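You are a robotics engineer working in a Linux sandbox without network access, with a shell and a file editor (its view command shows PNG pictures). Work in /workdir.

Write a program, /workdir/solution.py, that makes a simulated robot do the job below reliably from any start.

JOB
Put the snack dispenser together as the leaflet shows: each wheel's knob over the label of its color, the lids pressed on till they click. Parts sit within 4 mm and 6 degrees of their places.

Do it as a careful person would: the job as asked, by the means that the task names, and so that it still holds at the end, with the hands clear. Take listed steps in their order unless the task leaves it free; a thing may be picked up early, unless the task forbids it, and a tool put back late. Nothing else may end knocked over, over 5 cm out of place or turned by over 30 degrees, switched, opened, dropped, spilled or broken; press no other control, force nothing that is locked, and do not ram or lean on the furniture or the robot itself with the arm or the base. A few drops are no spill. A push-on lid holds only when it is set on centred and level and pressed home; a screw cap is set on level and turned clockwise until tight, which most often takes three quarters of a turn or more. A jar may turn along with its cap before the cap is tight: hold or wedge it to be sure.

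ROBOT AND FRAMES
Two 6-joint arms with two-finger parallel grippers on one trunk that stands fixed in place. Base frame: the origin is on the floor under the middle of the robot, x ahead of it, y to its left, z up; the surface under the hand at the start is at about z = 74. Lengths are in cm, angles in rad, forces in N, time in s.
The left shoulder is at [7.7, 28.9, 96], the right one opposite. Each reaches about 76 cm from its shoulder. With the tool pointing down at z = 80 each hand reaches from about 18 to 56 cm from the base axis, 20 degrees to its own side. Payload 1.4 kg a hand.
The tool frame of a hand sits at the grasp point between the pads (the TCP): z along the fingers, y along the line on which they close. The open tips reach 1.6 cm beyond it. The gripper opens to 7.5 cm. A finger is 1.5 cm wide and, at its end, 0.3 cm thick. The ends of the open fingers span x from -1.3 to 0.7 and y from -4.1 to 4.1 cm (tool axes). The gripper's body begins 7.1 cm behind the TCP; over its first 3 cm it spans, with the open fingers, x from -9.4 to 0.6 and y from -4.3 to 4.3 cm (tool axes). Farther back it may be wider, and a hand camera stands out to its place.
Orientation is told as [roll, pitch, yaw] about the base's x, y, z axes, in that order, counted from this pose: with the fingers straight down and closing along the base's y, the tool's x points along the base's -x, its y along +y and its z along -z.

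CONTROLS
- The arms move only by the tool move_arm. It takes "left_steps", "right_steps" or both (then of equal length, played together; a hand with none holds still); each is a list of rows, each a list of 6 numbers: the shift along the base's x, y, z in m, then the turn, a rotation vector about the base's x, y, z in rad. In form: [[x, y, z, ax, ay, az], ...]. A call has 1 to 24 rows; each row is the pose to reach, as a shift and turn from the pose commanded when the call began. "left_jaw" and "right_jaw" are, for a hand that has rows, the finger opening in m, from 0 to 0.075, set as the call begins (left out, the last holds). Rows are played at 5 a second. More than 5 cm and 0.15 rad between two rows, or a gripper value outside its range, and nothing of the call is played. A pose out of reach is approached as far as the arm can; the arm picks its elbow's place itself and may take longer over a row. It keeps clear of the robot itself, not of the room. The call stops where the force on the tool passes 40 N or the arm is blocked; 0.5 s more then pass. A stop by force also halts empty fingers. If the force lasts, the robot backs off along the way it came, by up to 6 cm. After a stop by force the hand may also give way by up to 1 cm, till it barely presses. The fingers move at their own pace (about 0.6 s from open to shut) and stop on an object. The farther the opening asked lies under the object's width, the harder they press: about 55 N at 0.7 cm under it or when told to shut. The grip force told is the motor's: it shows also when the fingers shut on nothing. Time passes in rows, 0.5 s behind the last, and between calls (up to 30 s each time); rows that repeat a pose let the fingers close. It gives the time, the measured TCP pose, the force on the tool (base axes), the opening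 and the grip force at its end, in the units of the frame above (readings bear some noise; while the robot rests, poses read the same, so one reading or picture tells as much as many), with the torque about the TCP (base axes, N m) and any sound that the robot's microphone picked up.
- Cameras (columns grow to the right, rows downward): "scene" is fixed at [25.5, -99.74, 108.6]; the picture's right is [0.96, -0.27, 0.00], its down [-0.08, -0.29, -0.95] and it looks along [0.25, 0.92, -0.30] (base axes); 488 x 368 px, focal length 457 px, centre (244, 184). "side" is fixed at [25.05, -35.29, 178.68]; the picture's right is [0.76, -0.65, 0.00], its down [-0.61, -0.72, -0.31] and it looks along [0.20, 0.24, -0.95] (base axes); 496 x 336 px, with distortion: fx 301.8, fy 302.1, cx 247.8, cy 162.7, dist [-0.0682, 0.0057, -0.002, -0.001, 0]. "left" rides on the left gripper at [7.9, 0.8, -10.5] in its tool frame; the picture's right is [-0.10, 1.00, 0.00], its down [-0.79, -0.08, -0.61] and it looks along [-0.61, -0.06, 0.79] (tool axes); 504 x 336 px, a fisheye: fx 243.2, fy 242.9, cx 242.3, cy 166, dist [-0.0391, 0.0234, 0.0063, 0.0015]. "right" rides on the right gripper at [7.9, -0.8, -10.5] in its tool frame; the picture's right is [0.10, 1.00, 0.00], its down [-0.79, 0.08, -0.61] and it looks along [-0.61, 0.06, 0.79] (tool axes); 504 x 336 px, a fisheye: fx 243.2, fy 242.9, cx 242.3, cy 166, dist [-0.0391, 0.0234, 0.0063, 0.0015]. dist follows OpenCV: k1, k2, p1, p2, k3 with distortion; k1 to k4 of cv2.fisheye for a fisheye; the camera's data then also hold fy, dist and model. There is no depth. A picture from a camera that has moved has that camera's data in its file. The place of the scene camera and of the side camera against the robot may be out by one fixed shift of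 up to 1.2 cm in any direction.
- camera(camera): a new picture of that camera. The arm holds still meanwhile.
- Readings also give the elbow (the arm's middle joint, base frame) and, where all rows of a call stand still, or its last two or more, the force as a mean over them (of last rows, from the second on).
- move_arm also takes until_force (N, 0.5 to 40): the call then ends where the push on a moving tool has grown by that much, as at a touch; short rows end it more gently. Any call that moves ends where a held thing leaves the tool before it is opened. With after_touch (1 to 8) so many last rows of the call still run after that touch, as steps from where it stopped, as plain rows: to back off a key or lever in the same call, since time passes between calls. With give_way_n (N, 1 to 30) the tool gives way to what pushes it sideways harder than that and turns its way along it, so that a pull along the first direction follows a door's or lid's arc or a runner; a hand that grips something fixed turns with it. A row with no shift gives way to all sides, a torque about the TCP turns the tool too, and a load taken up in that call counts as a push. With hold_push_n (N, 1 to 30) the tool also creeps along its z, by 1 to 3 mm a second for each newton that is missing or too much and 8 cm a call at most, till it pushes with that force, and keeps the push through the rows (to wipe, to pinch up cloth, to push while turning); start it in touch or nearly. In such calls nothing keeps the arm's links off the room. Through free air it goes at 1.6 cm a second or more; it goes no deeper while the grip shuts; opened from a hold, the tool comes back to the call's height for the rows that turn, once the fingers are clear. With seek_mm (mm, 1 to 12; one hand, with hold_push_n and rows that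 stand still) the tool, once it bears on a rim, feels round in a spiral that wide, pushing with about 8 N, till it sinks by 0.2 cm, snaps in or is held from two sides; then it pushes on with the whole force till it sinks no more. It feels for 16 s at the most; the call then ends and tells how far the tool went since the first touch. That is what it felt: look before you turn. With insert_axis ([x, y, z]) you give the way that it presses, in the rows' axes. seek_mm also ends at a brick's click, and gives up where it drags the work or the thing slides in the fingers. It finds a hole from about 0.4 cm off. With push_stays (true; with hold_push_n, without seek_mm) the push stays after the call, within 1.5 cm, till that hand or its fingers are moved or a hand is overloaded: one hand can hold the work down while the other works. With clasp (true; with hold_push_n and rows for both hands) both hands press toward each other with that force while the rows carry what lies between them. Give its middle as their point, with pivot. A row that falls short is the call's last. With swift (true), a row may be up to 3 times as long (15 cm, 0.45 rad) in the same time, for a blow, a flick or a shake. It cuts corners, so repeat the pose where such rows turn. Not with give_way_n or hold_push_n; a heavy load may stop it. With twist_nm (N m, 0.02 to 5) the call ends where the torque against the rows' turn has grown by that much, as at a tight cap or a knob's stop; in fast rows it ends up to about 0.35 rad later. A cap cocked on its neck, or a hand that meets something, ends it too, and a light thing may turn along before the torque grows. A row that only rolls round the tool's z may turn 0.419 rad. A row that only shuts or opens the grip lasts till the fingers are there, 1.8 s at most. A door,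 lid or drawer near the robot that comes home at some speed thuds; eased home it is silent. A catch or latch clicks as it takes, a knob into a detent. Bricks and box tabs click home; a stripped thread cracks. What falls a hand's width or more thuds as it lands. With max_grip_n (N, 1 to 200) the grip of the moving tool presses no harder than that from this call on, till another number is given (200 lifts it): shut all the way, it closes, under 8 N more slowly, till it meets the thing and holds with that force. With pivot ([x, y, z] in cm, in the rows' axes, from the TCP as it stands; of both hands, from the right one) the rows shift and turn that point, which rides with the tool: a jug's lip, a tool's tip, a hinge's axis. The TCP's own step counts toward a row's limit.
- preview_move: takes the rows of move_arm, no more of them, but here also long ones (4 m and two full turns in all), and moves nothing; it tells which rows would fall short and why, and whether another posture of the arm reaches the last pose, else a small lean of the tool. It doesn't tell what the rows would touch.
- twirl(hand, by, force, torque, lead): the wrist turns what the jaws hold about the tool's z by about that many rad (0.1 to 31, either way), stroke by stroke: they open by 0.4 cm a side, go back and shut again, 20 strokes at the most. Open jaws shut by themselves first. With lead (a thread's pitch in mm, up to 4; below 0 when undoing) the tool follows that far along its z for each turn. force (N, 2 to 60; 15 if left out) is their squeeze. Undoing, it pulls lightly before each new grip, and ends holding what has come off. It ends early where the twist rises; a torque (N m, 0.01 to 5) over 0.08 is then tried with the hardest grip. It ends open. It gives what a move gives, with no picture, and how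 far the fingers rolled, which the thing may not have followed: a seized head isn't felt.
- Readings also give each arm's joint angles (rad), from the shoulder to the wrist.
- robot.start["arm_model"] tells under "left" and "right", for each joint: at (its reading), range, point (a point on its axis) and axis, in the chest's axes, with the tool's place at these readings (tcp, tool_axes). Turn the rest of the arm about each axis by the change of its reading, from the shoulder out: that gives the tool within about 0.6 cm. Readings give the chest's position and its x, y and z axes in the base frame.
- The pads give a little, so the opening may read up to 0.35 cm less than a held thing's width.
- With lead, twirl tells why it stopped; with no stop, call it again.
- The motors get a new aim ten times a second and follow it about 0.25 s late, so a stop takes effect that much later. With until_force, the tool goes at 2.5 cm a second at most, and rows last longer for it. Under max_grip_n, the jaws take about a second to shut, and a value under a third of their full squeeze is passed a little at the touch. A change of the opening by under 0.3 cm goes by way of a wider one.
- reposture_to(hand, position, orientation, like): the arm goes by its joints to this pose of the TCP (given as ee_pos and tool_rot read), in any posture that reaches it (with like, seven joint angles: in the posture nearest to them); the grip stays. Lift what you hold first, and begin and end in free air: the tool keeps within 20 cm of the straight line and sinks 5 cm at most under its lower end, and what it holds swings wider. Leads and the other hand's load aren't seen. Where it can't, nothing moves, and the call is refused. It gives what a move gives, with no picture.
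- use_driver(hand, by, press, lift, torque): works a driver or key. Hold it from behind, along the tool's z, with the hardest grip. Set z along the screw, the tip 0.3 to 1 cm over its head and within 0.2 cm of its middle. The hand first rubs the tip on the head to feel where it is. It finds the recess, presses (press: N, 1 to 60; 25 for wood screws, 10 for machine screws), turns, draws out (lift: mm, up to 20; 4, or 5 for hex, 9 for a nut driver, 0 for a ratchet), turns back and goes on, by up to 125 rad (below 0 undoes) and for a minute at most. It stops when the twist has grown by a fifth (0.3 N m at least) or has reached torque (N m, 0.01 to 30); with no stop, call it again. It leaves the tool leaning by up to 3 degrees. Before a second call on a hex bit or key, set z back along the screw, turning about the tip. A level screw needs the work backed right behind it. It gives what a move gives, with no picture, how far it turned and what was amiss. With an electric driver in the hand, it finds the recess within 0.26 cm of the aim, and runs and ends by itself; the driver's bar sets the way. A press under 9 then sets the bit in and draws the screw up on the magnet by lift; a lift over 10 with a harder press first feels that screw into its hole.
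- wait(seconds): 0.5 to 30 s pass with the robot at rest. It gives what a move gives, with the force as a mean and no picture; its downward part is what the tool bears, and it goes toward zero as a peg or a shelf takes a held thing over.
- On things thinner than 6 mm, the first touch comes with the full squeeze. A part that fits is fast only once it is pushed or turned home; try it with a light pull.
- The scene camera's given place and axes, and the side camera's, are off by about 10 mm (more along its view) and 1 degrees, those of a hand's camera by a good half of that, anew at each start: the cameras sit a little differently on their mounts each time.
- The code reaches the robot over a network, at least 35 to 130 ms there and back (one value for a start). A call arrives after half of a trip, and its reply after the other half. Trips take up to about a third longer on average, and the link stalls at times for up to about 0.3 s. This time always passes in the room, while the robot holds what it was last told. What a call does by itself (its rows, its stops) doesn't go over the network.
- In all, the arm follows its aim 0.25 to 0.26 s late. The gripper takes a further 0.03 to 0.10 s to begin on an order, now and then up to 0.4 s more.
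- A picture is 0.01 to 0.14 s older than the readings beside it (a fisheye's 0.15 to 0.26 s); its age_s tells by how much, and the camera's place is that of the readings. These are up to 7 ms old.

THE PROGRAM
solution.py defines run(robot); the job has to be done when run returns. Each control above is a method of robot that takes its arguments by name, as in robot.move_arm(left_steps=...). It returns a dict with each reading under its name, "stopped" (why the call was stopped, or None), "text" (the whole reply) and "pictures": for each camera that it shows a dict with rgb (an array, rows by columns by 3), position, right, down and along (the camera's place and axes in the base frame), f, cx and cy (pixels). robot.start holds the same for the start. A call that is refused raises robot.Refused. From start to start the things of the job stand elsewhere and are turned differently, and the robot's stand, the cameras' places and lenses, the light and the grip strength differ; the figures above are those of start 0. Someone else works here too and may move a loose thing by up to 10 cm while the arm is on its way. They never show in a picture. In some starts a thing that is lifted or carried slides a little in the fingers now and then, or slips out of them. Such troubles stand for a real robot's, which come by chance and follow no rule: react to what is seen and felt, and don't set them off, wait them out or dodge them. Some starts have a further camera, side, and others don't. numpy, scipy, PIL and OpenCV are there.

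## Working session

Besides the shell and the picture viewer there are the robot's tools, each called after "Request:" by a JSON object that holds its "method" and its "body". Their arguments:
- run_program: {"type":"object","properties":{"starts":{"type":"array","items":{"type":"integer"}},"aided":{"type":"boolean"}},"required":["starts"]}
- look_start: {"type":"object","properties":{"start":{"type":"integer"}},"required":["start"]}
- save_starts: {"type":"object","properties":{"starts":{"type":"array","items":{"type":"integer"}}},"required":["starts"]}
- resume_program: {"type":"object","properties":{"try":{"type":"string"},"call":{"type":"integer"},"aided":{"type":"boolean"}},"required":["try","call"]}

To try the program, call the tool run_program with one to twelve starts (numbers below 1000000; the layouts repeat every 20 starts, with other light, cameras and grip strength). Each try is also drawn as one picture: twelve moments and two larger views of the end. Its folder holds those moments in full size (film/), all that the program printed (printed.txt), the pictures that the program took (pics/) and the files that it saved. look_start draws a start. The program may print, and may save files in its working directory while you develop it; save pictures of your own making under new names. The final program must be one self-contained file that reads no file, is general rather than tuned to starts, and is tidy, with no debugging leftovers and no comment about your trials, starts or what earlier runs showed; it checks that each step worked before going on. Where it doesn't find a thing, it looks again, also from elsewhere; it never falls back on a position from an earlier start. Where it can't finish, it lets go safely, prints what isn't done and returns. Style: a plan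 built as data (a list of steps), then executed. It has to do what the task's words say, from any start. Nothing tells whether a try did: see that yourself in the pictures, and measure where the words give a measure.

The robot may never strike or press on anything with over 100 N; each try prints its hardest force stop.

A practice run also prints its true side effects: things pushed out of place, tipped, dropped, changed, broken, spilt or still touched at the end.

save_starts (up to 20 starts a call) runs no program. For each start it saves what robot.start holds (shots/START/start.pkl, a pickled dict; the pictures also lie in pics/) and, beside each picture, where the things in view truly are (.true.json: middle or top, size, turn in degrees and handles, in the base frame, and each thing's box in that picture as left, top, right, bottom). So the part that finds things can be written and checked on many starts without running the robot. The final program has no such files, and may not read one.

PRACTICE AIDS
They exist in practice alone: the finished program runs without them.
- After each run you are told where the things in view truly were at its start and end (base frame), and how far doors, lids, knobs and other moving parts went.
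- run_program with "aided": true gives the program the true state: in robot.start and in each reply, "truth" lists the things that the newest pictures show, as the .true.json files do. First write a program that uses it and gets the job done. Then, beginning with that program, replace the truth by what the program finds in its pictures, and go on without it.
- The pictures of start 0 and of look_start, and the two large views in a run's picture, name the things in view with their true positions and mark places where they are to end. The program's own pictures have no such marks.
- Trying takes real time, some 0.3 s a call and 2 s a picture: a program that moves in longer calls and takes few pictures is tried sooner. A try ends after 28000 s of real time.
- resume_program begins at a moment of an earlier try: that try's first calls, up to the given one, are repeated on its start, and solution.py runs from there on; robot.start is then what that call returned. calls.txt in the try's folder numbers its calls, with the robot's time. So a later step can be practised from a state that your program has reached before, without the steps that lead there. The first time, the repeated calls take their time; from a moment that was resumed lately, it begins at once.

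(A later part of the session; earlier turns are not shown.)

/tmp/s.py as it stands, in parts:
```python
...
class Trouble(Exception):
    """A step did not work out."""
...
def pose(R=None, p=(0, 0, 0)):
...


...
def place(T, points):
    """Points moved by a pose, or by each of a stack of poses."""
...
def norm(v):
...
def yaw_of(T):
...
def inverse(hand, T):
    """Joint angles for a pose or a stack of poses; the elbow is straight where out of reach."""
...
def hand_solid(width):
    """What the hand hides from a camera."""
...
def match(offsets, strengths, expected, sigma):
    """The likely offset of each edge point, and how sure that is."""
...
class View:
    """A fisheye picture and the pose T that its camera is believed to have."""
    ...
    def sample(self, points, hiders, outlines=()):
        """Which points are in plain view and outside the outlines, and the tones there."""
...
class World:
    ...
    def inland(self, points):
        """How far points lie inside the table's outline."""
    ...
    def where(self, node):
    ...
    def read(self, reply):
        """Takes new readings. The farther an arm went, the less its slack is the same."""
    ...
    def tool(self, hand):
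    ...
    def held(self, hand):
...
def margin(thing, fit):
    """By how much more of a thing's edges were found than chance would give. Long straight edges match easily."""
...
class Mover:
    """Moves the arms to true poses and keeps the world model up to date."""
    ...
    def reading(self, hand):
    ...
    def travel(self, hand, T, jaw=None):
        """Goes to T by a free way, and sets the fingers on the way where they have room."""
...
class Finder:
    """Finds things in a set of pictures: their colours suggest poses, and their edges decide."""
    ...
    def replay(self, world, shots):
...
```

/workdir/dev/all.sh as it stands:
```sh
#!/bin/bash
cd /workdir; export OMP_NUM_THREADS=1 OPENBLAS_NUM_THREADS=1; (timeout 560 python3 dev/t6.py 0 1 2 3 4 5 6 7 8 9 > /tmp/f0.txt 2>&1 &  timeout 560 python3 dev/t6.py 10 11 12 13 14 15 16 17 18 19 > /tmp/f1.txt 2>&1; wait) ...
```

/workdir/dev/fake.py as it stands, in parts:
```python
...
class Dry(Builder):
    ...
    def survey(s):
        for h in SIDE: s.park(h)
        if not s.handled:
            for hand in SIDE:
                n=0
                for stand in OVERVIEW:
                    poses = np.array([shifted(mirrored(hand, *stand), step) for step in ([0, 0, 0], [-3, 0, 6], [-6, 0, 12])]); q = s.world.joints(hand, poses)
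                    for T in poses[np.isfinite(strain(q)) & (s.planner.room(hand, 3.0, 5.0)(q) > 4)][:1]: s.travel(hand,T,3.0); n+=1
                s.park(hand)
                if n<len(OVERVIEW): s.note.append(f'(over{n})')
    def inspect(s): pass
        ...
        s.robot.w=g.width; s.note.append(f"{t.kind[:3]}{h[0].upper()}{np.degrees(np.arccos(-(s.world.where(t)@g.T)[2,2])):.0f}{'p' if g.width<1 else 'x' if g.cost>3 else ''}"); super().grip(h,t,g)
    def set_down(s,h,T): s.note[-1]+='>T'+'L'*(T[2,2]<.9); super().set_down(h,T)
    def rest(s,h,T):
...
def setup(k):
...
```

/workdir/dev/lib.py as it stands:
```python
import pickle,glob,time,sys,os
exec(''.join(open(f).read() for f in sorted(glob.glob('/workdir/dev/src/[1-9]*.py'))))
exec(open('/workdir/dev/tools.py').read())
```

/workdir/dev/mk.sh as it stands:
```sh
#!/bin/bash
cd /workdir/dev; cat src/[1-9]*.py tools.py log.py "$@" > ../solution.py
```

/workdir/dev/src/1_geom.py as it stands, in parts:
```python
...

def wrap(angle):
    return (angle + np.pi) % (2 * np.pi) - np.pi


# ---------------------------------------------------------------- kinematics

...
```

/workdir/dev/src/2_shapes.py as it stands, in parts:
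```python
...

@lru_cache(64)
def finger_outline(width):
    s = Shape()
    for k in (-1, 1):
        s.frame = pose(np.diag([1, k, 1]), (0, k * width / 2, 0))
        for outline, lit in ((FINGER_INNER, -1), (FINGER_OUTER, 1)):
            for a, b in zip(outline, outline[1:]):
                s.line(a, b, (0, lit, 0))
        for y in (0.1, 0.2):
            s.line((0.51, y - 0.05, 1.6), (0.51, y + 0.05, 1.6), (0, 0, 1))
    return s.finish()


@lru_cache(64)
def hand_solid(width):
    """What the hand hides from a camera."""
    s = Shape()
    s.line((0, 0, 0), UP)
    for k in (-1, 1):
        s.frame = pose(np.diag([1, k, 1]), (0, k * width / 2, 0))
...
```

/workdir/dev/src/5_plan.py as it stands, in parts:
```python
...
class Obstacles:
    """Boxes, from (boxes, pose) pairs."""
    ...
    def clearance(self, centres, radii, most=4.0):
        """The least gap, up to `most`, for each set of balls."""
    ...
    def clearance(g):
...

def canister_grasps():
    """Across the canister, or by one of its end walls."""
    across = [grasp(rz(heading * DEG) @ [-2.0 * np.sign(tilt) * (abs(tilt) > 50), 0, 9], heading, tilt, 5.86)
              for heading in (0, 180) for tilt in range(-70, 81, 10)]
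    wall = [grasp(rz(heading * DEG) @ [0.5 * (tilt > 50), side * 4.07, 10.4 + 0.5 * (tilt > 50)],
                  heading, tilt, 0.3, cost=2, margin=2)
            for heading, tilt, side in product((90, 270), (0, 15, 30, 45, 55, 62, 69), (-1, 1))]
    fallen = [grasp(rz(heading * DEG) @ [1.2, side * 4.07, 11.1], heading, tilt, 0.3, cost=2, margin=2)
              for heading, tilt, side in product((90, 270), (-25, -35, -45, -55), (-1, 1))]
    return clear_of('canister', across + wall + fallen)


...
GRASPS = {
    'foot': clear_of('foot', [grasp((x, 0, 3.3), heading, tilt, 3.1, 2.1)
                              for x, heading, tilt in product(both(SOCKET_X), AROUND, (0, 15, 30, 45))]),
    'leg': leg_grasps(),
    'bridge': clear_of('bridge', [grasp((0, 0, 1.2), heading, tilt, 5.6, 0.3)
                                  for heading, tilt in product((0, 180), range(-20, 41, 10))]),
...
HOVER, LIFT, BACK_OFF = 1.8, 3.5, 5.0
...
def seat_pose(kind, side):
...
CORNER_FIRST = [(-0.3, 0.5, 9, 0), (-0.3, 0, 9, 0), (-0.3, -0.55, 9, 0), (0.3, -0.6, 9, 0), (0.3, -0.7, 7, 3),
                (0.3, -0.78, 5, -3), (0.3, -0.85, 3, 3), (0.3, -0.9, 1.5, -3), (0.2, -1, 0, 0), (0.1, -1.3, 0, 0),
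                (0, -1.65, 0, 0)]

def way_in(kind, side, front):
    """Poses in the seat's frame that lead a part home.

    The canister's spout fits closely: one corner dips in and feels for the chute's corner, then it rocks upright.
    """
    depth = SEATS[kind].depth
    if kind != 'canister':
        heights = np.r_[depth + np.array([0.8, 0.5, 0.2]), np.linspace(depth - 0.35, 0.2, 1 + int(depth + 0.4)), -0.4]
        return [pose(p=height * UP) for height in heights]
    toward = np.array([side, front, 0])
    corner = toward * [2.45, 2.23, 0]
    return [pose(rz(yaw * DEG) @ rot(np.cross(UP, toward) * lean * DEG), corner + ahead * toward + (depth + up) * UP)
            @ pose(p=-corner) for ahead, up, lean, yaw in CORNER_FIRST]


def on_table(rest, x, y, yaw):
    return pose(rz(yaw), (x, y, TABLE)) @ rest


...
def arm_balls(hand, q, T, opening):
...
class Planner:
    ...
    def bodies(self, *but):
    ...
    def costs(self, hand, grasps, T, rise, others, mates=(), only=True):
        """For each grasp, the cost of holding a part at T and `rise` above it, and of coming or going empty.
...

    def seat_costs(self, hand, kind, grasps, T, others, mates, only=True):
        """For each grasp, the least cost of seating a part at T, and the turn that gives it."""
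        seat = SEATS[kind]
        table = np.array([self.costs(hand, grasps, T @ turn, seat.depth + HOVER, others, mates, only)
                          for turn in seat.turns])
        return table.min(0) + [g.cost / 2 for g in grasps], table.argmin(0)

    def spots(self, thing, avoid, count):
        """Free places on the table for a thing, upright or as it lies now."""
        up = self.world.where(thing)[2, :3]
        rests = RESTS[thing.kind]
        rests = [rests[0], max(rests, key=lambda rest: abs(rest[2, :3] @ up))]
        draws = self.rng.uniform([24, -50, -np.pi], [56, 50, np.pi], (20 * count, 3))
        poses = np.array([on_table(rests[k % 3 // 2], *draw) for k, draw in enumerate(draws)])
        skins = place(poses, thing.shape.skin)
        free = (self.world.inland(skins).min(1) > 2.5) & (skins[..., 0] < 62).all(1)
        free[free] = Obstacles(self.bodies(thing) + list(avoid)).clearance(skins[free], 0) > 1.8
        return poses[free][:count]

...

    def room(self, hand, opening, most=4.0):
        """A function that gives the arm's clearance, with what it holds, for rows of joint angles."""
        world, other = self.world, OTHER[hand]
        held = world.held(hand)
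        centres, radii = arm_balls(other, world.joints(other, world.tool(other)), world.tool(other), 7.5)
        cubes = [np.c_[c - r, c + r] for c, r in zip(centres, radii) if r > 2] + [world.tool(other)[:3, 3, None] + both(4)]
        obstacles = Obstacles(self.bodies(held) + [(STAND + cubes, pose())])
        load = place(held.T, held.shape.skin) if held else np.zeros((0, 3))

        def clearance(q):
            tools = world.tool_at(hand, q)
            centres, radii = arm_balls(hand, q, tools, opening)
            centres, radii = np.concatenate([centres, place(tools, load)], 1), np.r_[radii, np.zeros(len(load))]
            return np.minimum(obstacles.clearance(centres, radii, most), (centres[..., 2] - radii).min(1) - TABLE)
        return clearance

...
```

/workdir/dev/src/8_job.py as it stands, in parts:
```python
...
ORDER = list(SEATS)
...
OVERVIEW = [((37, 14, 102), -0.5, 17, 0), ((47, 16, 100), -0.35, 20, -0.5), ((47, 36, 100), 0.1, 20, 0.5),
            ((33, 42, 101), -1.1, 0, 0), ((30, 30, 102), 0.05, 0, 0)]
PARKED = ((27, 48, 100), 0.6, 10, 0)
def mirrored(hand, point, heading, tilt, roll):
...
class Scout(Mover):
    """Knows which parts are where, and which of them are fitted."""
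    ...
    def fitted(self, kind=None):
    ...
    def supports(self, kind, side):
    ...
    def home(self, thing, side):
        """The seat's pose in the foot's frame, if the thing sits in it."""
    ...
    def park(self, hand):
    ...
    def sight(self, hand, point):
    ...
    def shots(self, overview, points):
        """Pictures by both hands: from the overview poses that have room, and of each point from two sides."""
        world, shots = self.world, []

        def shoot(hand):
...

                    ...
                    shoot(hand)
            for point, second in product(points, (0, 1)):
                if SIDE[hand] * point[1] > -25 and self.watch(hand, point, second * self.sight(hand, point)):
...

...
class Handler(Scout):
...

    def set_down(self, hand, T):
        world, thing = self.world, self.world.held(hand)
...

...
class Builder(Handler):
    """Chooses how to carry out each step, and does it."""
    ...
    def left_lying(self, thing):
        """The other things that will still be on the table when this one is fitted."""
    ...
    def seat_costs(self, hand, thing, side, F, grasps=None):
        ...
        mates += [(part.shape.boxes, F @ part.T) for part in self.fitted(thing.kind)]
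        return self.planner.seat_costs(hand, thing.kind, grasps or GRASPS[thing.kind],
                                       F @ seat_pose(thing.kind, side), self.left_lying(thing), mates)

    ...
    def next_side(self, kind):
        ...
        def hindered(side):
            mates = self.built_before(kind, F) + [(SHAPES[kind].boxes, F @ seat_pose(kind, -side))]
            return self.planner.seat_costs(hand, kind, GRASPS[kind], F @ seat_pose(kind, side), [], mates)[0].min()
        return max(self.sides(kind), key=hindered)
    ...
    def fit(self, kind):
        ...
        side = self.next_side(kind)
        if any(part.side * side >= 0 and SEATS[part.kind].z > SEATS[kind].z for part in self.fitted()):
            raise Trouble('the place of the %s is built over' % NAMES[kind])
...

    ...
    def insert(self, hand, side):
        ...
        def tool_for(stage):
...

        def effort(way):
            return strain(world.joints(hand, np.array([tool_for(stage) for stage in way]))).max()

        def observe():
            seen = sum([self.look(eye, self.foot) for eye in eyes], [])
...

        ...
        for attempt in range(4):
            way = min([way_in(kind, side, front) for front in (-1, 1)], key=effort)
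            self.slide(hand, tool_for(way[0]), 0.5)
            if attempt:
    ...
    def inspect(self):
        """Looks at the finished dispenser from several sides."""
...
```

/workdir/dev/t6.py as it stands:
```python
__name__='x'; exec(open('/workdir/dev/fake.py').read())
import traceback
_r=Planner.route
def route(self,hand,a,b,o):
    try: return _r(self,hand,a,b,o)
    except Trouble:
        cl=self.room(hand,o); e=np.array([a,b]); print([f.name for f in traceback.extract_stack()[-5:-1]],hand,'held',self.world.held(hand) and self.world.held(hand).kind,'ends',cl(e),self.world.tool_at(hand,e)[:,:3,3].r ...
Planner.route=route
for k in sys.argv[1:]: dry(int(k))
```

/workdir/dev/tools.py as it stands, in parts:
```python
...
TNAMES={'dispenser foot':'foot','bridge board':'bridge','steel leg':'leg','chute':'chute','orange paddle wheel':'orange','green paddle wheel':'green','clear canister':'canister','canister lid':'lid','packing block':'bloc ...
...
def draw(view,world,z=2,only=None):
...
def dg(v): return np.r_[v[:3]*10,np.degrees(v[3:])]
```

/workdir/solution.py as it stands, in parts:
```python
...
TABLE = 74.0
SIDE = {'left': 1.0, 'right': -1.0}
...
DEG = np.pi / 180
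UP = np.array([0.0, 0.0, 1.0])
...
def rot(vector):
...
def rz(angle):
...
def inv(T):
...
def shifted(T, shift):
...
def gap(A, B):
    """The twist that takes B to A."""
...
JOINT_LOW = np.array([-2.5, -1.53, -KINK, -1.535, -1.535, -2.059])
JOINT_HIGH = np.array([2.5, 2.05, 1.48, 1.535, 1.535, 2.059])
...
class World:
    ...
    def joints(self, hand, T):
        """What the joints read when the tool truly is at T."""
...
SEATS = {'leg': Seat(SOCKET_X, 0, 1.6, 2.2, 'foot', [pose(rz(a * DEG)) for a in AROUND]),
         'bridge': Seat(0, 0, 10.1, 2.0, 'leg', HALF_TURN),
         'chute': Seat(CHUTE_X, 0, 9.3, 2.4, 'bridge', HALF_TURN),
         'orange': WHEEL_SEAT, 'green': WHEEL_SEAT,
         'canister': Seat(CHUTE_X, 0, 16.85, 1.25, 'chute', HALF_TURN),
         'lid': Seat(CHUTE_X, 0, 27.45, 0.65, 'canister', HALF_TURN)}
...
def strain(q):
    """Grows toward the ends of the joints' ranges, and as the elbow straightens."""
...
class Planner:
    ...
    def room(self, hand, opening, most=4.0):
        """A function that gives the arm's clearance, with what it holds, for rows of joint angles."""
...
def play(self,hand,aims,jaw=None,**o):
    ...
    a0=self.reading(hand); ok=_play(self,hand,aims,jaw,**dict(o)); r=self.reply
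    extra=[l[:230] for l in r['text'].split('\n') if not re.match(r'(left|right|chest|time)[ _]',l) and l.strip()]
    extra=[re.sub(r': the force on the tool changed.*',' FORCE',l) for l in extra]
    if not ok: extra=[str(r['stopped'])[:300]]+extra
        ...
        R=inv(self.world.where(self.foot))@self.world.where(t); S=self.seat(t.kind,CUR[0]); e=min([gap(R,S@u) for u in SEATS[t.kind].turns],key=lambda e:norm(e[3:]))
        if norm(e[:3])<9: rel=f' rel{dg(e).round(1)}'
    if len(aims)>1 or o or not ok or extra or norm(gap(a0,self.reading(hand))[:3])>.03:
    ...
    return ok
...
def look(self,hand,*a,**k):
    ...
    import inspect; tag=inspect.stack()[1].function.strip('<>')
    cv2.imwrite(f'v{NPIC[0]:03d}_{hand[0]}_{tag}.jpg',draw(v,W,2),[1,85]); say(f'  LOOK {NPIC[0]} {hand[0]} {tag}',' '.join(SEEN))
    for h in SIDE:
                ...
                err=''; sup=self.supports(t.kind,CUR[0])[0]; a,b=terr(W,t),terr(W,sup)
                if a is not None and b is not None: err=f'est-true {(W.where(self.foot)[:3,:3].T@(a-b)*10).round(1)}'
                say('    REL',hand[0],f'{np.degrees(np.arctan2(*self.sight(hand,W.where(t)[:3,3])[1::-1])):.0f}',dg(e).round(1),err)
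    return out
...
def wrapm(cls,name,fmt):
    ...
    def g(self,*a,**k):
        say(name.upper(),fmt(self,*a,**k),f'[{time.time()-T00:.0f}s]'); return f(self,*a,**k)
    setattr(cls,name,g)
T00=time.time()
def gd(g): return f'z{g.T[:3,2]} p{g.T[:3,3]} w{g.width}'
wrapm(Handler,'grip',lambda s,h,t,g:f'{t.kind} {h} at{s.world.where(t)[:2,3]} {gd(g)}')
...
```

```bash
cd /workdir/dev; sed -i "/unused local/d" lint.py; sed -i "s/'L'\*(T\[2,2\]<.9)/'L'*int(T[2,2]<.9)/" fake.py; python3 - <<'E'
s=open('src/1_geom.py').read()
s=s.replace('''def wrap(angle):
    return (angle + np.pi) % (2 * np.pi) - np.pi


''','')
open('src/1_geom.py','w').write(s)
E
./all.sh
```

```text
0 UNDONE 20s sim222 e28 (over3) (over3) briR20>T fooR15>(46,-12,-135) fooR15>(43,-1,175) legR30 legR20 briR20 <<Trouble: the place of the chute is built over>> <<Trouble: the place of the chute is built over>> <<Trouble: the place of the chute is built over>> <<Trouble: the place of the chute is bui
1 UNDONE 16s sim186 e27 (over3) (over3) briR10>T fooR30>(46,-16,-56) legR20 legR20 briR20 <<Trouble: the place of the chute is built over>> <<Trouble: the place of the chute is built over>> <<Trouble: the place of the chute is built over>> <<Trouble: the place of the chute is built over>> <<Trouble:
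2 UNDONE 15s sim179 e23 (over3) (over3) oraL15>T fooR45>(42,-3,-90) legR30 legR20 briL30 <<Trouble: the place of the chute is built over>> <<Trouble: the place of the chute is built over>> <<Trouble: the place of the chute is built over>> <<Trouble: the place of the chute is built over>> <<Trouble: 
3 UNDONE 11s sim182 e19 (over3) (over3) fooR30>(51,1,-108) fooL30>(44,1,-78) legR30 legR20 briL30 <<Trouble: the place of the chute is built over>> <<Trouble: the place of the chute is built over>> <<Trouble: the place of the chute is built over>> <<Trouble: the place of the chute is built over>> <<
4 UNDONE 13s sim192 e20 (over3) (over3) briL20>T fooL15>(40,5,180) legL30 legR20 briL20 <<Trouble: the place of the chute is built over>> <<Trouble: the place of the chute is built over>> <<Trouble: the place of the chute is built over>> <<Trouble: the place of the chute is built over>> <<Trouble: t
5 UNDONE 7s sim136 e27 (over3) (over3) legR30 legR20 briL30 <<Trouble: the place of the chute is built over>> <<Trouble: the place of the chute is built over>> <<Trouble: the place of the chute is built over>> <<Trouble: the place of the chute is built over>> <<Trouble: the place of the chute is bui
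6 UNDONE 11s sim208 e33 (over3) (over3) briL20>T fooR30>(55,-4,145) fooR45>(41,-2,95) legR30 legR20 briL20 <<Trouble: the place of the chute is built over>> <<Trouble: the place of the chute is built over>> <<Trouble: the place of the chute is built over>> <<Trouble: the place of the chute is built 
7 UNDONE 18s sim193 e24 (over3) (over3) briR30>T fooR15>(41,1,173) legR30 legR20 briR20 <<Trouble: the place of the chute is built over>> <<Trouble: the place of the chute is built over>> <<Trouble: the place of the chute is built over>> <<Trouble: the place of the chute is built over>> <<Trouble: t
8 UNDONE 13s sim204 e28 (over3) (over3) greL37>T fooL15>(53,10,165) fooL45>(44,1,105) legR30 legR20 briL30 <<Trouble: the place of the chute is built over>> <<Trouble: the place of the chute is built over>> <<Trouble: the place of the chute is built over>> <<Trouble: the place of the chute is built 
9 UNDONE 11s sim212 e28 (over3) (over3) briR20>T fooR30>(48,9,-111) fooL15>(40,1,-81) legR30 legR30 briR20 <<Trouble: the place of the chute is built over>> <<Trouble: the place of the chute is built over>> <<Trouble: the place of the chute is built over>> <<Trouble: the place of the chute is built 
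10 UNDONE 17s sim203 e21 (over3) (over3) briL20>T fooR15>(41,1,-174) legR30 legR20 briL20 <<Trouble: the place of the chute is built over>> <<Trouble: the place of the chute is built over>> <<Trouble: the place of the chute is built over>> <<Trouble: the place of the chute is built over>> <<Trouble:
11 UNDONE 17s sim213 e27 (over3) (over3) briL20>T fooR15>(43,-3,-31) chuR50>T legR30 legR30 briL30 <<Trouble: the place of the chute is built over>> <<Trouble: the place of the chute is built over>> <<Trouble: the place of the chute is built over>> <<Trouble: the place of the chute is built over>> <
12 UNDONE 9s sim157 e25 (over3) (over3) greR37>T legR30 legR20 briR30 <<Trouble: the place of the chute is built over>> <<Trouble: the place of the chute is built over>> <<Trouble: the place of the chute is built over>> <<Trouble: the place of the chute is built over>> <<Trouble: the place of the ch
13 UNDONE 16s sim202 e24 (over3) (over3) briL30>T fooR15>(41,-2,-15) legR30 legR20 briL30 <<Trouble: the place of the chute is built over>> <<Trouble: the place of the chute is built over>> <<Trouble: the place of the chute is built over>> <<Trouble: the place of the chute is built over>> <<Trouble:
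14 UNDONE 7s sim133 e18 (over3) (over3) legR30 legR20 briL40 <<Trouble: the place of the chute is built over>> <<Trouble: the place of the chute is built over>> <<Trouble: the place of the chute is built over>> <<Trouble: the place of the chute is built over>> <<Trouble: the place of the chute is bu
15 UNDONE 13s sim194 e23 (over3) (over3) briR10>T fooL30>(40,-1,103) legR30 legR20 briR20 <<Trouble: the place of the chute is built over>> <<Trouble: the place of the chute is built over>> <<Trouble: the place of the chute is built over>> <<Trouble: the place of the chute is built over>> <<Trouble:
16 UNDONE 16s sim194 e25 (over3) (over3) briL10>T fooL15>(44,4,-27) legR30 legR20 briL20 <<Trouble: the place of the chute is built over>> <<Trouble: the place of the chute is built over>> <<Trouble: the place of the chute is built over>> <<Trouble: the place of the chute is built over>> <<Trouble: 
17 UNDONE 7s sim134 e23 (over3) (over3) legR30 legR20 briR10 <<Trouble: the place of the chute is built over>> <<Trouble: the place of the chute is built over>> <<Trouble: the place of the chute is built over>> <<Trouble: the place of the chute is built over>> <<Trouble: the place of the chute is bu
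18 UNDONE 12s sim224 e31 (over3) (over3) briR20>T fooR30>(50,3,-111) fooL0>(43,3,-81) legR30 legR20 briR30 <<Trouble: the place of the chute is built over>> <<Trouble: the place of the chute is built over>> <<Trouble: the place of the chute is built over>> <<Trouble: the place of the chute is built 
19 UNDONE 13s sim202 e24 (over3) (over3) briR20>T fooL0>(40,-0,-29) legR30 legR20 briR20 <<Trouble: the place of the chute is built over>> <<Trouble: the place of the chute is built over>> <<Trouble: the place of the chute is built over>> <<Trouble: the place of the chute is built over>> <<Trouble: 
```

```bash
cd /workdir/dev; python3 - <<'E'
s=open('src/8_job.py').read()
s=s.replace("if any(part.side * side >= 0 and SEATS[part.kind].z > SEATS[kind].z for part in self.fitted()):","if any(part.side * side >= 0 and part.kind in ORDER[ORDER.index(kind) + 1:] for part in self.fitted()):")
open('src/8_job.py','w').write(s)
E
cd /workdir; python3 - <<'E'
__name__='x'; exec(open('/workdir/dev/fake.py').read())
s=setup(0); W=s.world
for h in SIDE: s.park(h)
hand='left'
for stand in OVERVIEW+[PARKED]:
    poses = np.array([shifted(mirrored(hand, *stand), step) for step in ([0, 0, 0], [-3, 0, 6], [-6, 0, 12])]); q = W.joints(hand, poses)
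    print(stand,strain(q),s.planner.room(hand,3.,5.)(q),q[0])
print(JOINT_LOW,JOINT_HIGH)
E
cat /workdir/runs/006_start0/solution.py | tail -30
```

```text
((37, 14, 102), -0.5, 17, 0) [0.15 1.45  inf] [1.42 0.85 1.1 ] [-0.48  0.19 -0.14  1.21 -0.01  0.02]
((47, 16, 100), -0.35, 20, -0.5) [0.2  0.64  inf] [5. 5. 5.] [-0.28  0.46 -0.42  1.15 -0.02 -0.43]
((47, 36, 100), 0.1, 20, 0.5) [0.14 0.39  inf] [5. 5. 5.] [ 0.09  0.37 -0.28  1.11  0.    0.49]
((33, 42, 101), -1.1, 0, 0) [1.2 inf inf] [4.03 3.27 3.58] [0.27 0.11 0.01 1.44 0.   1.37]
((30, 30, 102), 0.05, 0, 0) [2.96  inf  inf] [2.36 2.07 2.17] [ 0.01  0.05  0.03  1.48  0.   -0.04]
((27, 48, 100), 0.6, 10, 0) [0.14 3.49  inf] [3.62 3.04 3.86] [ 0.7   0.02  0.12  1.24 -0.02  0.1 ]
[-2.5  -1.53 -1.33 -1.53 -1.53 -2.06] [2.5  2.05 1.48 1.53 1.53 2.06]
        m=s.meas(h); T=s.cmd[h] if T is None else T
        return np.r_[m[:3,3]-T[:3,3],np.degrees(rotvec(m[:3,:3]@T[:3,:3].T))]
    def save(s): pickle.dump(s.log,open('log.pkl','wb'))
def view_pose(h,target,dist,elev,az=None,up=0.3):
    # tool pose whose camera sees target 'up' rad above picture centre, from elevation elev
    target=np.array(target,float)
    if az is None: az=np.arctan2(target[1]-30*SIDE[h],target[0]-6)
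    d=np.array([np.cos(az)*np.cos(elev),np.sin(az)*np.cos(elev),-np.sin(elev)])
    tilt=np.pi/2-elev+up-np.radians(37.7)
    T=tool_pose([0,0,0],az,tilt); T[:3,3]=target-dist*d-T[:3,:3]@[7.9,.8*SIDE[h],-10.5]
    return T
def run(robot):
    A=Arm(robot); D=np.radians
    A.log.append(dict(tag='truth',truth=robot.start['truth'],start={k:v for k,v in robot.start.items() if k!='pictures'},pics={h:robot.start['pictures'][h] for h in SIDE}))
    V=[((33,33,102),0.05,10,0),((37,13,102),-.5,17,0),((47,36,100),.1,20,.5),((47,15,99),-.35,20,-.5),((30,45,100),.4,8,-.7)]
    order={'left':[0,1,2,3,4],'right':[1,0,3,2,4]}
    for k in range(5):
        P={}
        for h in SIDE:
            (x,y,z),az,t,ro=V[order[h][k]]; s=SIDE[h]; T=tool_pose((x,y*s,z),az*s,D(t),ro*s)
            qa=ik(h,A.cmd[h]); qb=ik(h,T)
            if qa is None: qa=own_q(h,A.r[h+'_joint angles'])
            n=14; P[h]=[fk(h,qa+(qb-qa)*(i+1)/n) for i in range(n)]+[T]
        a={}
        for h in SIDE:
            c=A.cmd[h]; a[h+'_steps']=[list(map(float,np.r_[(T[:3,3]-c[:3,3])/100,rotvec(T[:3,:3]@c[:3,:3].T)])) for T in P[h]]; a[h+'_jaw']=0.02 if k==0 else 0.0; A.cmd[h]=P[h][-1]
        A.r=robot.move_arm(**a)
        if 'out of reach' in A.r['text']: print(k,A.r['text'][-500:])
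        for h in SIDE: A.snap(h,'over')
    A.save()
```

```bash
cd /workdir; cat > /tmp/cov.py <<'E'
__name__='x'; exec(open('/workdir/dev/fake.py').read())
s=setup(0); W=s.world
for h in SIDE: s.park(h)
OV=[((37, 14, 102), -0.5, 17, 0), ((47, 16, 100), -0.35, 20, -0.5), ((47, 36, 100), 0.1, 20, 0.5),
            ((34, 42, 98), -1.1, 3, 0), ((30, 30, 97), 0.05, 2, 0)]
G=np.stack(np.meshgrid(np.arange(18,82,4.),np.arange(-64,65,4.),[TABLE+1],indexing='ij'),-1).reshape(-1,3); cnt=np.zeros(len(G),int)
for hand in SIDE:
  v=View(s.robot.start['pictures'][hand])
  for stand in OV+[PARKED]:
    T=mirrored(hand,*stand); q=W.joints(hand,T[None])
    if hand=='left': print(stand,strain(q),s.planner.room(hand,3.,5.)(q),q[0])
    v.T=T@W.arms[hand].camera.T
    k,_=v.sample(G,[(hand_solid(3.),T)]); cnt[k]+=1
for r in cnt.reshape(16,-1)[::-1,::-1]: print(''.join('%2x'%c for c in r))
E
python3 /tmp/cov.py
```

```text
((37, 14, 102), -0.5, 17, 0) [0.15] [1.42] [-0.48  0.19 -0.14  1.21 -0.01  0.02]
((47, 16, 100), -0.35, 20, -0.5) [0.2] [5.] [-0.28  0.46 -0.42  1.15 -0.02 -0.43]
((47, 36, 100), 0.1, 20, 0.5) [0.14] [5.] [ 0.09  0.37 -0.28  1.11  0.    0.49]
((34, 42, 98), -1.1, 3, 0) [0.26] [4.47] [ 0.29  0.13  0.09  1.32 -0.05  1.39]
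((30, 30, 97), 0.05, 2, 0) [0.14] [2.11] [ 0.01  0.    0.27  1.25  0.   -0.04]
((27, 48, 100), 0.6, 10, 0) [0.14] [3.62] [ 0.7   0.02  0.12  1.24 -0.02  0.1 ]
 6 7 7 7 7 8 8 8 7 8 7 5 7 6 6 5 6 4 6 7 8 6 7 8 7 8 8 8 8 7 7 6 6
 8 8 8 8 8 8 8 8 9 9 9 6 7 7 8 8 6 7 8 7 7 6 8 9 9 8 8 8 8 7 8 7 7
 8 8 8 8 9 9 8 8 9 9 7 7 7 8 8 8 6 7 8 8 7 7 7 9 9 8 8 9 9 8 8 8 7
 8 8 9 8 9 9 9 9 a 9 8 7 7 7 8 8 9 7 8 7 7 7 8 9 9 9 9 9 9 8 9 7 6
 9 8 8 9 9 9 9 9 a a 9 7 7 7 7 9 9 9 8 7 7 7 9 a a 9 9 9 9 9 7 6 7
 7 7 8 8 a 9 9 9 a a 8 8 8 8 8 8 b 9 8 8 8 8 8 a a 9 9 9 9 7 6 6 7
 5 6 6 7 a 9 9 9 a a 8 8 8 9 a 9 a b a 9 8 8 8 a a 9 9 9 8 6 5 6 4
 4 5 5 6 7 9 9 9 a 9 8 8 a a a a a a a a a 8 8 9 a 9 8 8 6 6 5 3 3
 4 4 5 6 6 7 7 7 a 9 9 a 9 9 9 8 7 8 9 9 9 a 9 9 a 6 6 5 5 5 4 3 3
 2 3 4 5 5 6 7 7 7 7 7 8 8 8 6 6 6 6 6 8 8 8 8 6 5 5 5 5 4 4 3 3 2
 3 3 3 3 4 4 4 5 6 6 7 6 7 7 6 6 6 6 6 7 6 5 6 4 4 4 4 4 4 3 3 3 3
 3 3 3 3 4 4 4 4 5 5 4 5 6 5 6 6 6 5 5 4 5 5 3 4 4 4 4 4 4 3 3 3 3
 3 3 3 3 4 4 4 4 4 3 4 4 5 4 3 4 4 4 4 4 5 3 3 3 4 4 4 4 4 3 3 3 3
 3 3 3 3 3 4 3 3 3 3 3 4 4 4 4 4 4 4 4 4 4 3 3 3 3 3 3 4 3 3 3 3 3
 3 3 3 3 2 3 2 2 2 2 3 3 3 5 5 5 4 5 5 4 3 3 3 2 2 2 3 3 2 3 3 3 3
 2 2 2 1 1 2 2 2 2 2 2 3 3 3 4 4 4 4 4 3 3 3 2 2 2 2 2 2 1 1 2 2 2
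```

```bash
cd /workdir/dev; python3 - <<'E'
s=open('src/8_job.py').read()
s=s.replace("((33, 42, 101), -1.1, 0, 0), ((30, 30, 102), 0.05, 0, 0)]","((34, 42, 98), -1.1, 3, 0), ((30, 30, 97), 0.05, 2, 0)]")
old=s[s.index("                poses = np.array([shifted(mirrored(hand, *stand), step)"):s.index("            for point, second in product(points, (0, 1)):")]
new='''                T = self.planner.roomy(hand, mirrored(hand, *stand))
                if T is not None:
                    self.travel(hand, T, 3.0)
                    shoot(hand)
'''
s=s.replace(old,new)
open('src/8_job.py','w').write(s)
s=open('src/5_plan.py').read()
s=s.replace('''    def room(self, hand, opening, most=4.0):''','''    def roomy(self, hand, T):
        """The tool pose, or one a little back from it, if the hand has room there."""
        tools = np.array([shifted(T, step) for step in ([0, 0, 0], [-3, 0, 5], [-5, 0, 9])])
        q = self.world.joints(hand, tools)
        gaps = Obstacles(self.bodies()).clearance(*arm_balls(hand, q, tools, 3.0), 5)
        return next(iter(tools[np.isfinite(strain(q)) & (gaps > 4)]), None)

    def room(self, hand, opening, most=4.0):''')
open('src/5_plan.py','w').write(s)
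s=open('fake.py').read()
old=s[s.index("                    poses = np.array([shifted(mirrored"):s.index("                s.park(hand)\n")]
s=s.replace(old,'''                    T=s.planner.roomy(hand,mirrored(hand,*stand))
                    if T is not None: s.travel(hand,T,3.0); n+=1
''')
open('fake.py','w').write(s)
E
sed -i 's/cut -c1-300/cut -c1-330/' all.sh; ./all.sh
```

```text
0 ok 32s sim585 e28 briR20>T fooR15>(46,-12,-135) fooR15>(43,-1,175) legR30 legR20 briR20 chuL40 canL20>T chuL40 oraL20 greR12 canL40 canL69p lidR30 lidR40
1 ok 32s sim540 e27 briR10>T fooR30>(46,-16,-56) legR20 legR20 briR20 chuR50 chuL40 oraR44 greL39>T greL12 canR55p canR55p lidR30 lidR30
2 ok 26s sim530 e23 oraL15>T fooR45>(42,-3,-90) legR30 legR20 briL30 chuL40 chuL50 oraL37 greR37 canL50 canL40 lidR40 lidR30
3 ok 19s sim535 e19 fooR30>(51,1,-108) fooL30>(44,1,-78) legR30 legR20 briL30 chuL40 chuL10 oraL15>T oraL37 greL37 canL50 canL40 lidR40 lidR40
4 ok 25s sim530 e20 briL20>T fooL15>(40,5,180) legL30 legR20 briL20 chuL30 chuL10 oraL44 greL27 canL20 canL30 lidR40 lidR30(nowatch)
5 ok 17s sim530 e27 legR30 legR20 briL30 chuL40 chuL20 oraL32>T oraR37 greL0>T greR37 canL50 canL50 lidR40 lidR40
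6 ok 22s sim600 e33 briL20>T fooR30>(55,-4,145) fooR45>(41,-2,95) legR30 legR20 briL20 chuL40 chuL20 canL30>T oraL47p>T oraL12 greL39>T greL0 canL50 canL60 lidR40 lidR30
7 ok 26s sim574 e24 briR30>T fooR15>(41,1,173) legR30 legR20 briR20 chuL40 chuL10 oraL15>T oraL37 greL27 canL40 canL62p lidR30 lidR40
8 ok 18s sim543 e28 greL37>T fooL15>(53,10,165) fooL45>(44,1,105) legR30 legR20 briL30 chuL40 chuL20 oraL49>T oraL0 greL0 canL40 canL40 lidR40 lidR40
9 ok 17s sim578 e28 briR20>T fooR30>(48,9,-111) fooL15>(40,1,-81) legR30 legR30 briR20 chuL30 chuL20 oraL32 greL20 canL60 canL45p>T canL30 lidR30 lidR40
10 ok 26s sim566 e21 briL20>T fooR15>(41,1,-174) legR30 legR20 briL20 chuL30 chuL20 oraL27>T oraL39 greL39 canL40 canL30 lidR30 lidR40
11 ok 26s sim615 e27 briL20>T fooR15>(43,-3,-31) chuR50>T legR30 legR30 briL30 chuR20 chuL40 oraL0 greR37 canL40 <<Trouble: a place is out of the left arm's reach>>>T canL50 canL45p>T canL30 lidR30 lidR40
12 ok 18s sim531 e25 greR37>T legR30 legR20 briR30 chuR40 chuL30 canL20>T oraL45p>T oraL25 greR37 canL60 canL50 lidR40 lidR40
13 ok 20s sim542 e24 briL30>T fooR15>(41,-2,-15) legR30 legR20 briL30 chuL30 chuL30 oraL0 greL0 canL40 canL45p lidR30 lidR40
14 ok 17s sim518 e18 legR30 legR20 briL40 chuR40 chuR50 oraL15>T oraL12 greL15>T greR44 canL60 canL40 lidR30 lidR40
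15 ok 23s sim631 e23 briR10>T fooL30>(40,-1,103) legR30 legR20 briR20 chuL30 chuL10 oraL15>T oraL0 greL15>T greL0 canL69p <<Trouble: a place is out of the left arm's reach>>>T canL45p canL55p>T canL30 lidR30 lidR30
16 ok 25s sim544 e25 briL10>T fooL15>(44,4,-27) legR30 legR20 briL20 chuL30 chuL20 oraL12 greL20 canL40 canL60 lidL40 lidR40
17 ok 15s sim490 e23 legR30 legR20 briR10 chuL50 chuL70 oraR44 greR30>T greL44 canL60 canL55p lidR40 lidR40
18 ok 18s sim561 e31 briR20>T fooR30>(50,3,-111) fooL0>(43,3,-81) legR30 legR20 briR30 chuL30 chuL20 oraL37 greL25>T greL37 canL40 canL40 lidR40 lidR40
19 ok 19s sim578 e24 briR20>T fooL0>(40,-0,-29) legR30 legR20 briR20 chuL30 chuL20 oraL15>T oraL12 greL12 canL40 canL20 lidR30 lidR40
```

```bash
cd /workdir/dev; python3 - <<'E'
s=open('src/5_plan.py').read()
old=s[s.index("    def seat_costs(self, hand, kind, grasps, T, others, mates, only=True):"):s.index("    def spots(self")]
new='''    def entry_costs(self, hand, kind, side, T, grips):
        """For each of a part's ways into its seat at T, and each grip, the arm's strain."""
        return strain(self.world.joints(hand, T @ ways_in(kind, side)[:, ::3, None] @ grips)).max(1)

    def seat_costs(self, hand, kind, side, F, grasps, others, mates):
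        """For each grasp, the least cost of seating a part with the foot at F, and the turn that gives it."""
        seat, T, grips = SEATS[kind], F @ seat_pose(kind, side), np.array([g.T for g in grasps])
        table = []
        for turn in seat.turns:
            entry = self.entry_costs(hand, kind, side, T, turn @ grips).min(0)
            table.append(entry / 4 + self.costs(hand, grasps, T @ turn, seat.depth + HOVER, others, mates, entry < 4))
        return np.min(table, 0) + [g.cost / 2 for g in grasps], np.argmin(table, 0)

'''
s=s.replace(old,new)
old=s[s.index("def way_in(kind, side, front):"):s.index("def on_table(")]
new='''@lru_cache
def ways_in(kind, side):
    """Lists of poses, in the seat's frame, that lead a part home.

    The canister's spout fits closely: one corner dips in and feels for the chute's corner, then it rocks upright.
    """
    depth = SEATS[kind].depth
    if kind != 'canister':
        heights = np.r_[depth + np.array([0.8, 0.5, 0.2]), np.linspace(depth - 0.35, 0.2, 1 + int(depth + 0.4)), -0.4]
        return np.array([[pose(p=height * UP) for height in heights]])
    ways = []
    for toward in np.array([(side, -1, 0), (side, 1, 0)]):
        corner, hinge = toward * [2.45, 2.23, 0], np.cross(UP, toward)
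        ways.append([pose(rz(yaw * DEG) @ rot(hinge * lean * DEG), corner + ahead * toward + (depth + up) * UP)
                     @ pose(p=-corner) for ahead, up, lean, yaw in CORNER_FIRST])
    return np.array(ways)


'''
s=s.replace(old,new)
open('src/5_plan.py','w').write(s)
s=open('src/8_job.py').read()
s=s.replace('''        return self.planner.seat_costs(hand, thing.kind, grasps or GRASPS[thing.kind],
                                       F @ seat_pose(thing.kind, side), self.left_lying(thing), mates)''','''        grasps = grasps or GRASPS[thing.kind]
        return self.planner.seat_costs(hand, thing.kind, side, F, grasps, self.left_lying(thing), mates)''')
s=s.replace("self.planner.seat_costs(hand, kind, GRASPS[kind], F @ seat_pose(kind, side), [], mates)[0].min()","self.planner.seat_costs(hand, kind, side, F, GRASPS[kind], [], mates)[0].min()")
s=s.replace('''        def effort(way):
            return strain(world.joints(hand, np.array([tool_for(stage) for stage in way]))).max()

''','')
s=s.replace('''            way = min([way_in(kind, side, front) for front in (-1, 1)], key=effort)
''','''            T = world.where(self.foot) @ self.seat(kind, side)
            way = ways_in(kind, side)[self.planner.entry_costs(hand, kind, side, T, turn @ inv(thing.T)).argmin()]
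''')
open('src/8_job.py','w').write(s)
E
cat > log.py <<'E'
import re,inspect,traceback
LOG=open('log.txt','w'); NPIC=[0]; CUR=[]; T00=time.time(); TRUTH=[]; SEEN=[]; QUIET=[0]
def say(*a): print(*a,file=LOG,flush=True)
def relto(self,t):
    R=inv(self.world.where(self.foot))@self.world.where(t); S=self.seat(t.kind,CUR[0])
    return min([gap(R,S@u) for u in SEATS[t.kind].turns],key=lambda e:norm(e[3:]))
_play=Mover.play
def play(self,hand,aims,jaw=None,**o):
    if not len(aims): return True
    a0=self.reading(hand)
    try: ok=_play(self,hand,aims,jaw,**dict(o))
    except Trouble as e: say('   PLAY TROUBLE',e,self.reply['text'][-400:]); raise
    r=self.reply
    extra=[l[:230] for l in r['text'].split('\n') if not re.match(r'(left|right|chest|time)[ _]',l) and l.strip()]
    extra=[re.sub(r': the force on the tool changed.*',' FORCE',l) for l in extra]
    if not ok: extra=[str(r['stopped'])[:300]]+extra
    if not ok and not o: say('STOP',inverse(hand,np.array(aims))[[0,-1]].round(2).tolist(),inverse(hand,self.reading(hand)).round(2))
    rel=''; t=self.world.held(hand)
    if t and CUR and t.kind in SEATS:
        e=relto(self,t)
        if norm(e[:3])<9: rel=f' rel{dg(e).round(1)}'
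    if len(aims)>1 or o or not ok or extra or norm(gap(a0,self.reading(hand))[:3])>.03:
        say(f"   t{r['time_s']:.0f} #{NCALL[0]} {hand[0]} n{len(aims)} {'' if jaw is None else 'jaw%.1f'%jaw} {list(o.values()) or ''} at{self.world.tool(hand)[:3,3]} off{dg(gap(self.reading(hand),aims[-1]))[:3].round(1)}{'' if norm(gap(self.reading(hand),aims[-1])[3:])<.03 else ' R%.0f'%(norm(gap(self.reading(hand),aims[-1])[3:])/DEG)} F{np.array(r[hand+'_contact_force']).round(0)} w{r[hand+'_width']}"+rel, extra or '')
    return ok
Mover.play=play
_see=World.see
def see(self,hand,view,t,slips):
    T0=t.T.copy(); f=_see(self,hand,view,t,slips); d=dg(gap(t.T,T0))
    if f: SEEN.append(f'{t.kind[:3]}{f.support*100:.0f}/{f.count:.0f}'+('' if margin(t,f)>0 else '!')+(str(d.round(1)) if norm(d)>1.2 else ''))
    return f
World.see=see
def snapshot(W,hand,v,tag):
    NPIC[0]+=1; v.T=W.where(W.arms[hand].camera); cv2.imwrite(f'v{NPIC[0]:03d}_{hand[0]}_{tag}.jpg',draw(v,W,2),[1,85])
_look=Scout.look
def look(self,hand,*a,**k):
    SEEN.clear(); out=_look(self,hand,*a,**k); W=self.world; tag=inspect.stack()[1].function.strip('<>')
    snapshot(W,hand,self.view,tag); say(f'  LOOK {NPIC[0]} {hand[0]} {tag}',' '.join(SEEN),['GONE '+t.kind for t in W.things if t.gone] or '')
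    for h in SIDE:
        t=W.held(h)
        if t and CUR and t.kind in SEATS:
            e=relto(self,t)
            if norm(e[:3])<9:
                err=''; sup=self.supports(t.kind,CUR[0])[0]; a,b=terr(W,t),terr(W,sup)
                if a is not None and b is not None: err=f'est-true {(W.where(self.foot)[:3,:3].T@(a-b)*10).round(1)}'
                say('    REL',hand[0],f'{np.degrees(np.arctan2(*self.sight(hand,W.where(t)[:3,3])[1::-1])):.0f}',dg(e).round(1),err)
    return out
Scout.look=look
def wrapm(cls,name,fmt):
    f=getattr(cls,name)
    def g(self,*a,**k):
        say(name.upper(),fmt(self,*a,**k),f'[{time.time()-T00:.0f}s #{NCALL[0]}]'); return f(self,*a,**k)
    setattr(cls,name,g)
def gd(g): return f'z{g.T[:3,2]} p{g.T[:3,3]} w{g.width}'
def pt(W,t):
    T=W.where(t); return f'{t.kind[:3]}({T[0,3]:.0f},{T[1,3]:.0f},{yaw_of(T)/DEG:.0f}{"" if T[2,2]>.9 else " LYING"}{"" if t.side is None else " s%d"%t.side})'
wrapm(Handler,'grip',lambda s,h,t,g:(CUR.clear() or '')+f'{pt(s.world,t)} {h} {gd(g)}')
wrapm(Handler,'set_down',lambda s,h,T:(CUR.clear() or '')+f'{s.world.held(h).kind} {h} {T[:2,3]} {yaw_of(T)/DEG:.0f}')
wrapm(Builder,'insert',lambda s,h,side:(CUR.clear(),CUR.append(side)) and f'{s.world.held(h).kind} {h} {side}')
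wrapm(World,'forget',lambda W,t:pt(W,t)+' by '+inspect.stack()[2].function)
_shots=Scout.shots; ALLSHOTS=[]
def shots(self,*a):
    CUR.clear(); out=_shots(self,*a); ALLSHOTS.extend(out); say('SHOTS',len(out),[np.round(p).tolist() for p in a[1]],f'[{time.time()-T00:.0f}s]'); return out
Scout.shots=shots
def dump(self,tag):
    W=deepcopy(self.world); n=NPIC[0]+1
    for sh in Finder(W,ALLSHOTS).replay(W,ALLSHOTS): snapshot(W,sh.hand,sh.view,tag)
    ALLSHOTS.clear(); say(tag.upper(),f'pics {n}-{NPIC[0]}',' '.join(pt(W,t)+('' if terr(W,t) is None else str((terr(W,t)*10).round().astype(int))) for t in W.things),self.labels,f'[{time.time()-T00:.0f}s]')
_survey=Scout.survey
def survey(self):
    try: _survey(self)
    finally:
        dump(self,'survey')
        if self.world.table is not None:
            ins=self.world.inland(GROUND)>0; say('TABLE',[int(GROUND[ins[:,j],j,0].min()) if ins[:,j].any() else None for j in (36,76,116)],GROUND[40,ins[40],1][[0,-1]])
Scout.survey=survey
_inspect=Builder.inspect
def inspect_(self):
    try: _inspect(self)
    finally: dump(self,'inspect'); say('FITTED',[(t.kind,t.side,dg(gap(t.T,t.home)).round(1).tolist()) for t in self.fitted()])
PLAN=[s._replace(action=inspect_) if s.action is _inspect else s for s in PLAN]
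_verdict=Finder.verdict
def verdict(self,world,thing,most=None):
    SEEN.clear(); v=_verdict(self,world,thing,most)
    if most is None: say(f'   VERDICT {pt(world,thing)} {v:.2f}',' '.join(x.split('[')[0][3:] for x in SEEN))
    else: BEST.append((v,pt(world,thing)))
    return v
Finder.verdict=verdict; BEST=[]
_find=Finder.find
def find(self,kind,likely,rests,least):
    BEST.clear(); t=_find(self,kind,likely,rests,least); say('  FIND',kind,least,'YES' if t else 'NO',len(BEST),[f'{v:.2f}{p}' for v,p in sorted(BEST)[::-1][:3]]); return t
Finder.find=find
_init=Trouble.__init__
def tinit(self,*a): Exception.__init__(self,*a); say('TROUBLE',*a,[f.name for f in traceback.extract_stack()[-6:-1]],f'#{NCALL[0]}')
Trouble.__init__=tinit
MID={'foot':1.9,'bridge':.8,'leg':5.25,'chute':4.4,'canister':5.6,'lid':1.35,'block':1.3}
def terr(W,t):
    c=place(W.where(t),[(0,.065*(t.kind not in MID),MID.get(t.kind,0))])[0]; d=[c-u['centre'] for u in TRUTH if TNAMES.get(u['name'])==t.kind]
    d=[e for e in d if norm(e)<4]
    return min(d,key=norm) if d else None
def picture(self,hand):
    self.play(hand,[self.aims[hand]]); r=self.robot.camera(camera=hand); TRUTH[:]=r.get('truth',[]); self.view=View(r['pictures'][hand]); return self.view
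Mover.picture=picture
NCALL=[0]
class Counted:
    def __init__(s,r): s.r=r; s.start=r.start; s.Refused=r.Refused
    def move_arm(s,**k): NCALL[0]+=1; return s.r.move_arm(**k)
    def camera(s,**k): NCALL[0]+=1; return s.r.camera(**k)
_run=run
def run(robot):
    try: _run(Counted(robot))
    except Exception: say(traceback.format_exc()); print(traceback.format_exc()[-700:])
E
./mk.sh; cd /workdir; OMP_NUM_THREADS=1 python3 dev/t6.py 11 & OMP_NUM_THREADS=1 python3 dev/t6.py 15; wait
```

```text
11 ok 22s sim574 e27 briL20>T fooR15>(43,-3,-31) chuR50>T legR30 legR30 briL30 chuR20 chuL40 oraL0 greR37 canL50 canL45p>T canL30 lidR30 lidR40
15 ok 23s sim589 e23 briR10>T fooL30>(40,-1,103) legR30 legR20 briR20 chuL30 chuL10 oraL15>T oraL0 greL15>T greL0 canL69p canL55p>T canL30 lidR40 lidR30
```

Request:
{"method": "run_program", "body": {"starts": [205,209]}}

```text
start 205: the program ran to its end; ended at 1059 s after 769 calls; force stops 0; side effects: none; picture: runs/023_start205/film.png
truly, at the start (base frame, cm): dispenser foot middle [46.0, -1.0, 75.9], turned -87.0 degrees; bridge board middle [32.3, -5.9, 74.8], turned -93.0 degrees; steel leg middle [48.9, -20.6, 79.6], turned -61.0 degrees; chute middle [55.7, 25.6, 78.4], turned 147.0 degrees; orange paddle wheel middle [61.6, 15.1, 75.6], turned 139.0 degrees; clear canister middle [43.8, 29.7, 79.6], turned 112.0 degrees; steel leg middle [52.3, -26.7, 79.6], turned -61.0 degrees; chute middle [34.6, 38.8, 78.4], turned -166.0 degrees; green paddle wheel middle [31.5, 13.4, 75.9], turned 126.0 degrees; clear canister middle [66.9, 32.5, 79.6], turned 11.0 degrees; canister lid middle [35.6, -26.1, 75.3], turned 43.0 degrees; canister lid middle [38.6, -42.7, 75.3], turned 23.0 degrees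; packing block middle [50.6, -23.7, 75.3], turned -61.0 degrees; candy chimney middle [32.5, 86.5, 76.0], turned -90.0 degrees; leaflet middle [73.8, -12.9, 87.3], turned -99.0 degrees; fence cookie middle [42.0, 93.5, 76.6], turned -90.0 degrees
truly, at the end (base frame, cm): dispenser foot middle [46.0, -1.0, 75.9], turned -87.0 degrees; bridge board middle [46.0, -1.0, 84.9], turned -87.0 degrees; steel leg middle [45.5, 9.8, 80.8], turned -24.0 degrees; chute middle [45.8, 3.7, 87.7], turned 92.0 degrees; orange paddle wheel middle [44.7, 3.7, 88.5], turned -88.0 degrees; clear canister middle [46.3, -5.8, 96.5], turned 93.0 degrees; steel leg middle [46.6, -11.8, 80.8], turned -23.0 degrees; chute middle [46.3, -5.7, 87.7], turned 93.0 degrees; green paddle wheel middle [45.5, -5.8, 88.5], turned -87.0 degrees; clear canister middle [45.8, 3.7, 96.5], turned -87.0 degrees; canister lid middle [46.3, -5.8, 102.8], turned 93.0 degrees; canister lid middle [45.8, 3.7, 102.8], turned 93.0 degrees; packing block middle [50.6, -23.7, 75.3], turned -61.0 degrees
Trouble: the leg is not where it was
Trouble: the leg is not where it was
The dispenser is assembled.

start 209: the program ran to its end; ended at 1004 s after 771 calls; force stops 0; side effects: none; picture: runs/023_start209/film.png
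truly, at the start (base frame, cm): dispenser foot middle [52.0, 8.5, 75.9], turned -91.0 degrees; bridge board middle [36.5, 2.7, 74.8], turned 70.0 degrees; steel leg middle [54.1, -10.7, 79.6], turned -63.0 degrees; chute middle [52.0, 28.6, 78.4], turned -154.0 degrees; orange paddle wheel middle [50.9, 39.9, 75.6], turned 172.0 degrees; clear canister middle [67.1, 13.8, 79.6], turned 128.0 degrees; steel leg middle [57.3, -16.9, 79.6], turned -63.0 degrees; chute middle [46.6, 49.9, 78.4], turned -175.0 degrees; green paddle wheel middle [41.0, 38.8, 75.9], turned -177.0 degrees; clear canister middle [66.2, 31.1, 79.6], turned 88.0 degrees; canister lid middle [38.6, -19.9, 75.3], turned -69.0 degrees; canister lid middle [39.7, -32.5, 75.3], turned 114.0 degrees; packing block middle [55.7, -13.8, 75.3], turned -63.0 degrees
truly, at the end (base frame, cm): dispenser foot middle [42.3, 3.9, 75.9], turned -41.0 degrees; bridge board middle [42.3, 3.9, 84.9], turned 139.0 degrees; steel leg middle [50.5, -3.2, 80.8], turned -35.0 degrees; chute middle [38.7, 6.9, 87.7], turned -41.0 degrees; orange paddle wheel middle [38.1, 6.3, 88.5], turned -41.0 degrees; clear canister middle [45.8, 0.8, 96.5], turned 139.0 degrees; steel leg middle [34.1, 10.9, 80.8], turned -24.0 degrees; chute middle [45.8, 0.8, 87.7], turned 139.0 degrees; green paddle wheel middle [45.2, 0.0, 88.5], turned -41.0 degrees; clear canister middle [38.7, 6.9, 96.5], turned -41.0 degrees; canister lid middle [45.8, 0.8, 102.8], turned -40.0 degrees; canister lid middle [38.7, 6.9, 102.8], turned 139.0 degrees
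Trouble: a thing is not where it was
Trouble: not in place: green wheel
The dispenser is assembled.
```

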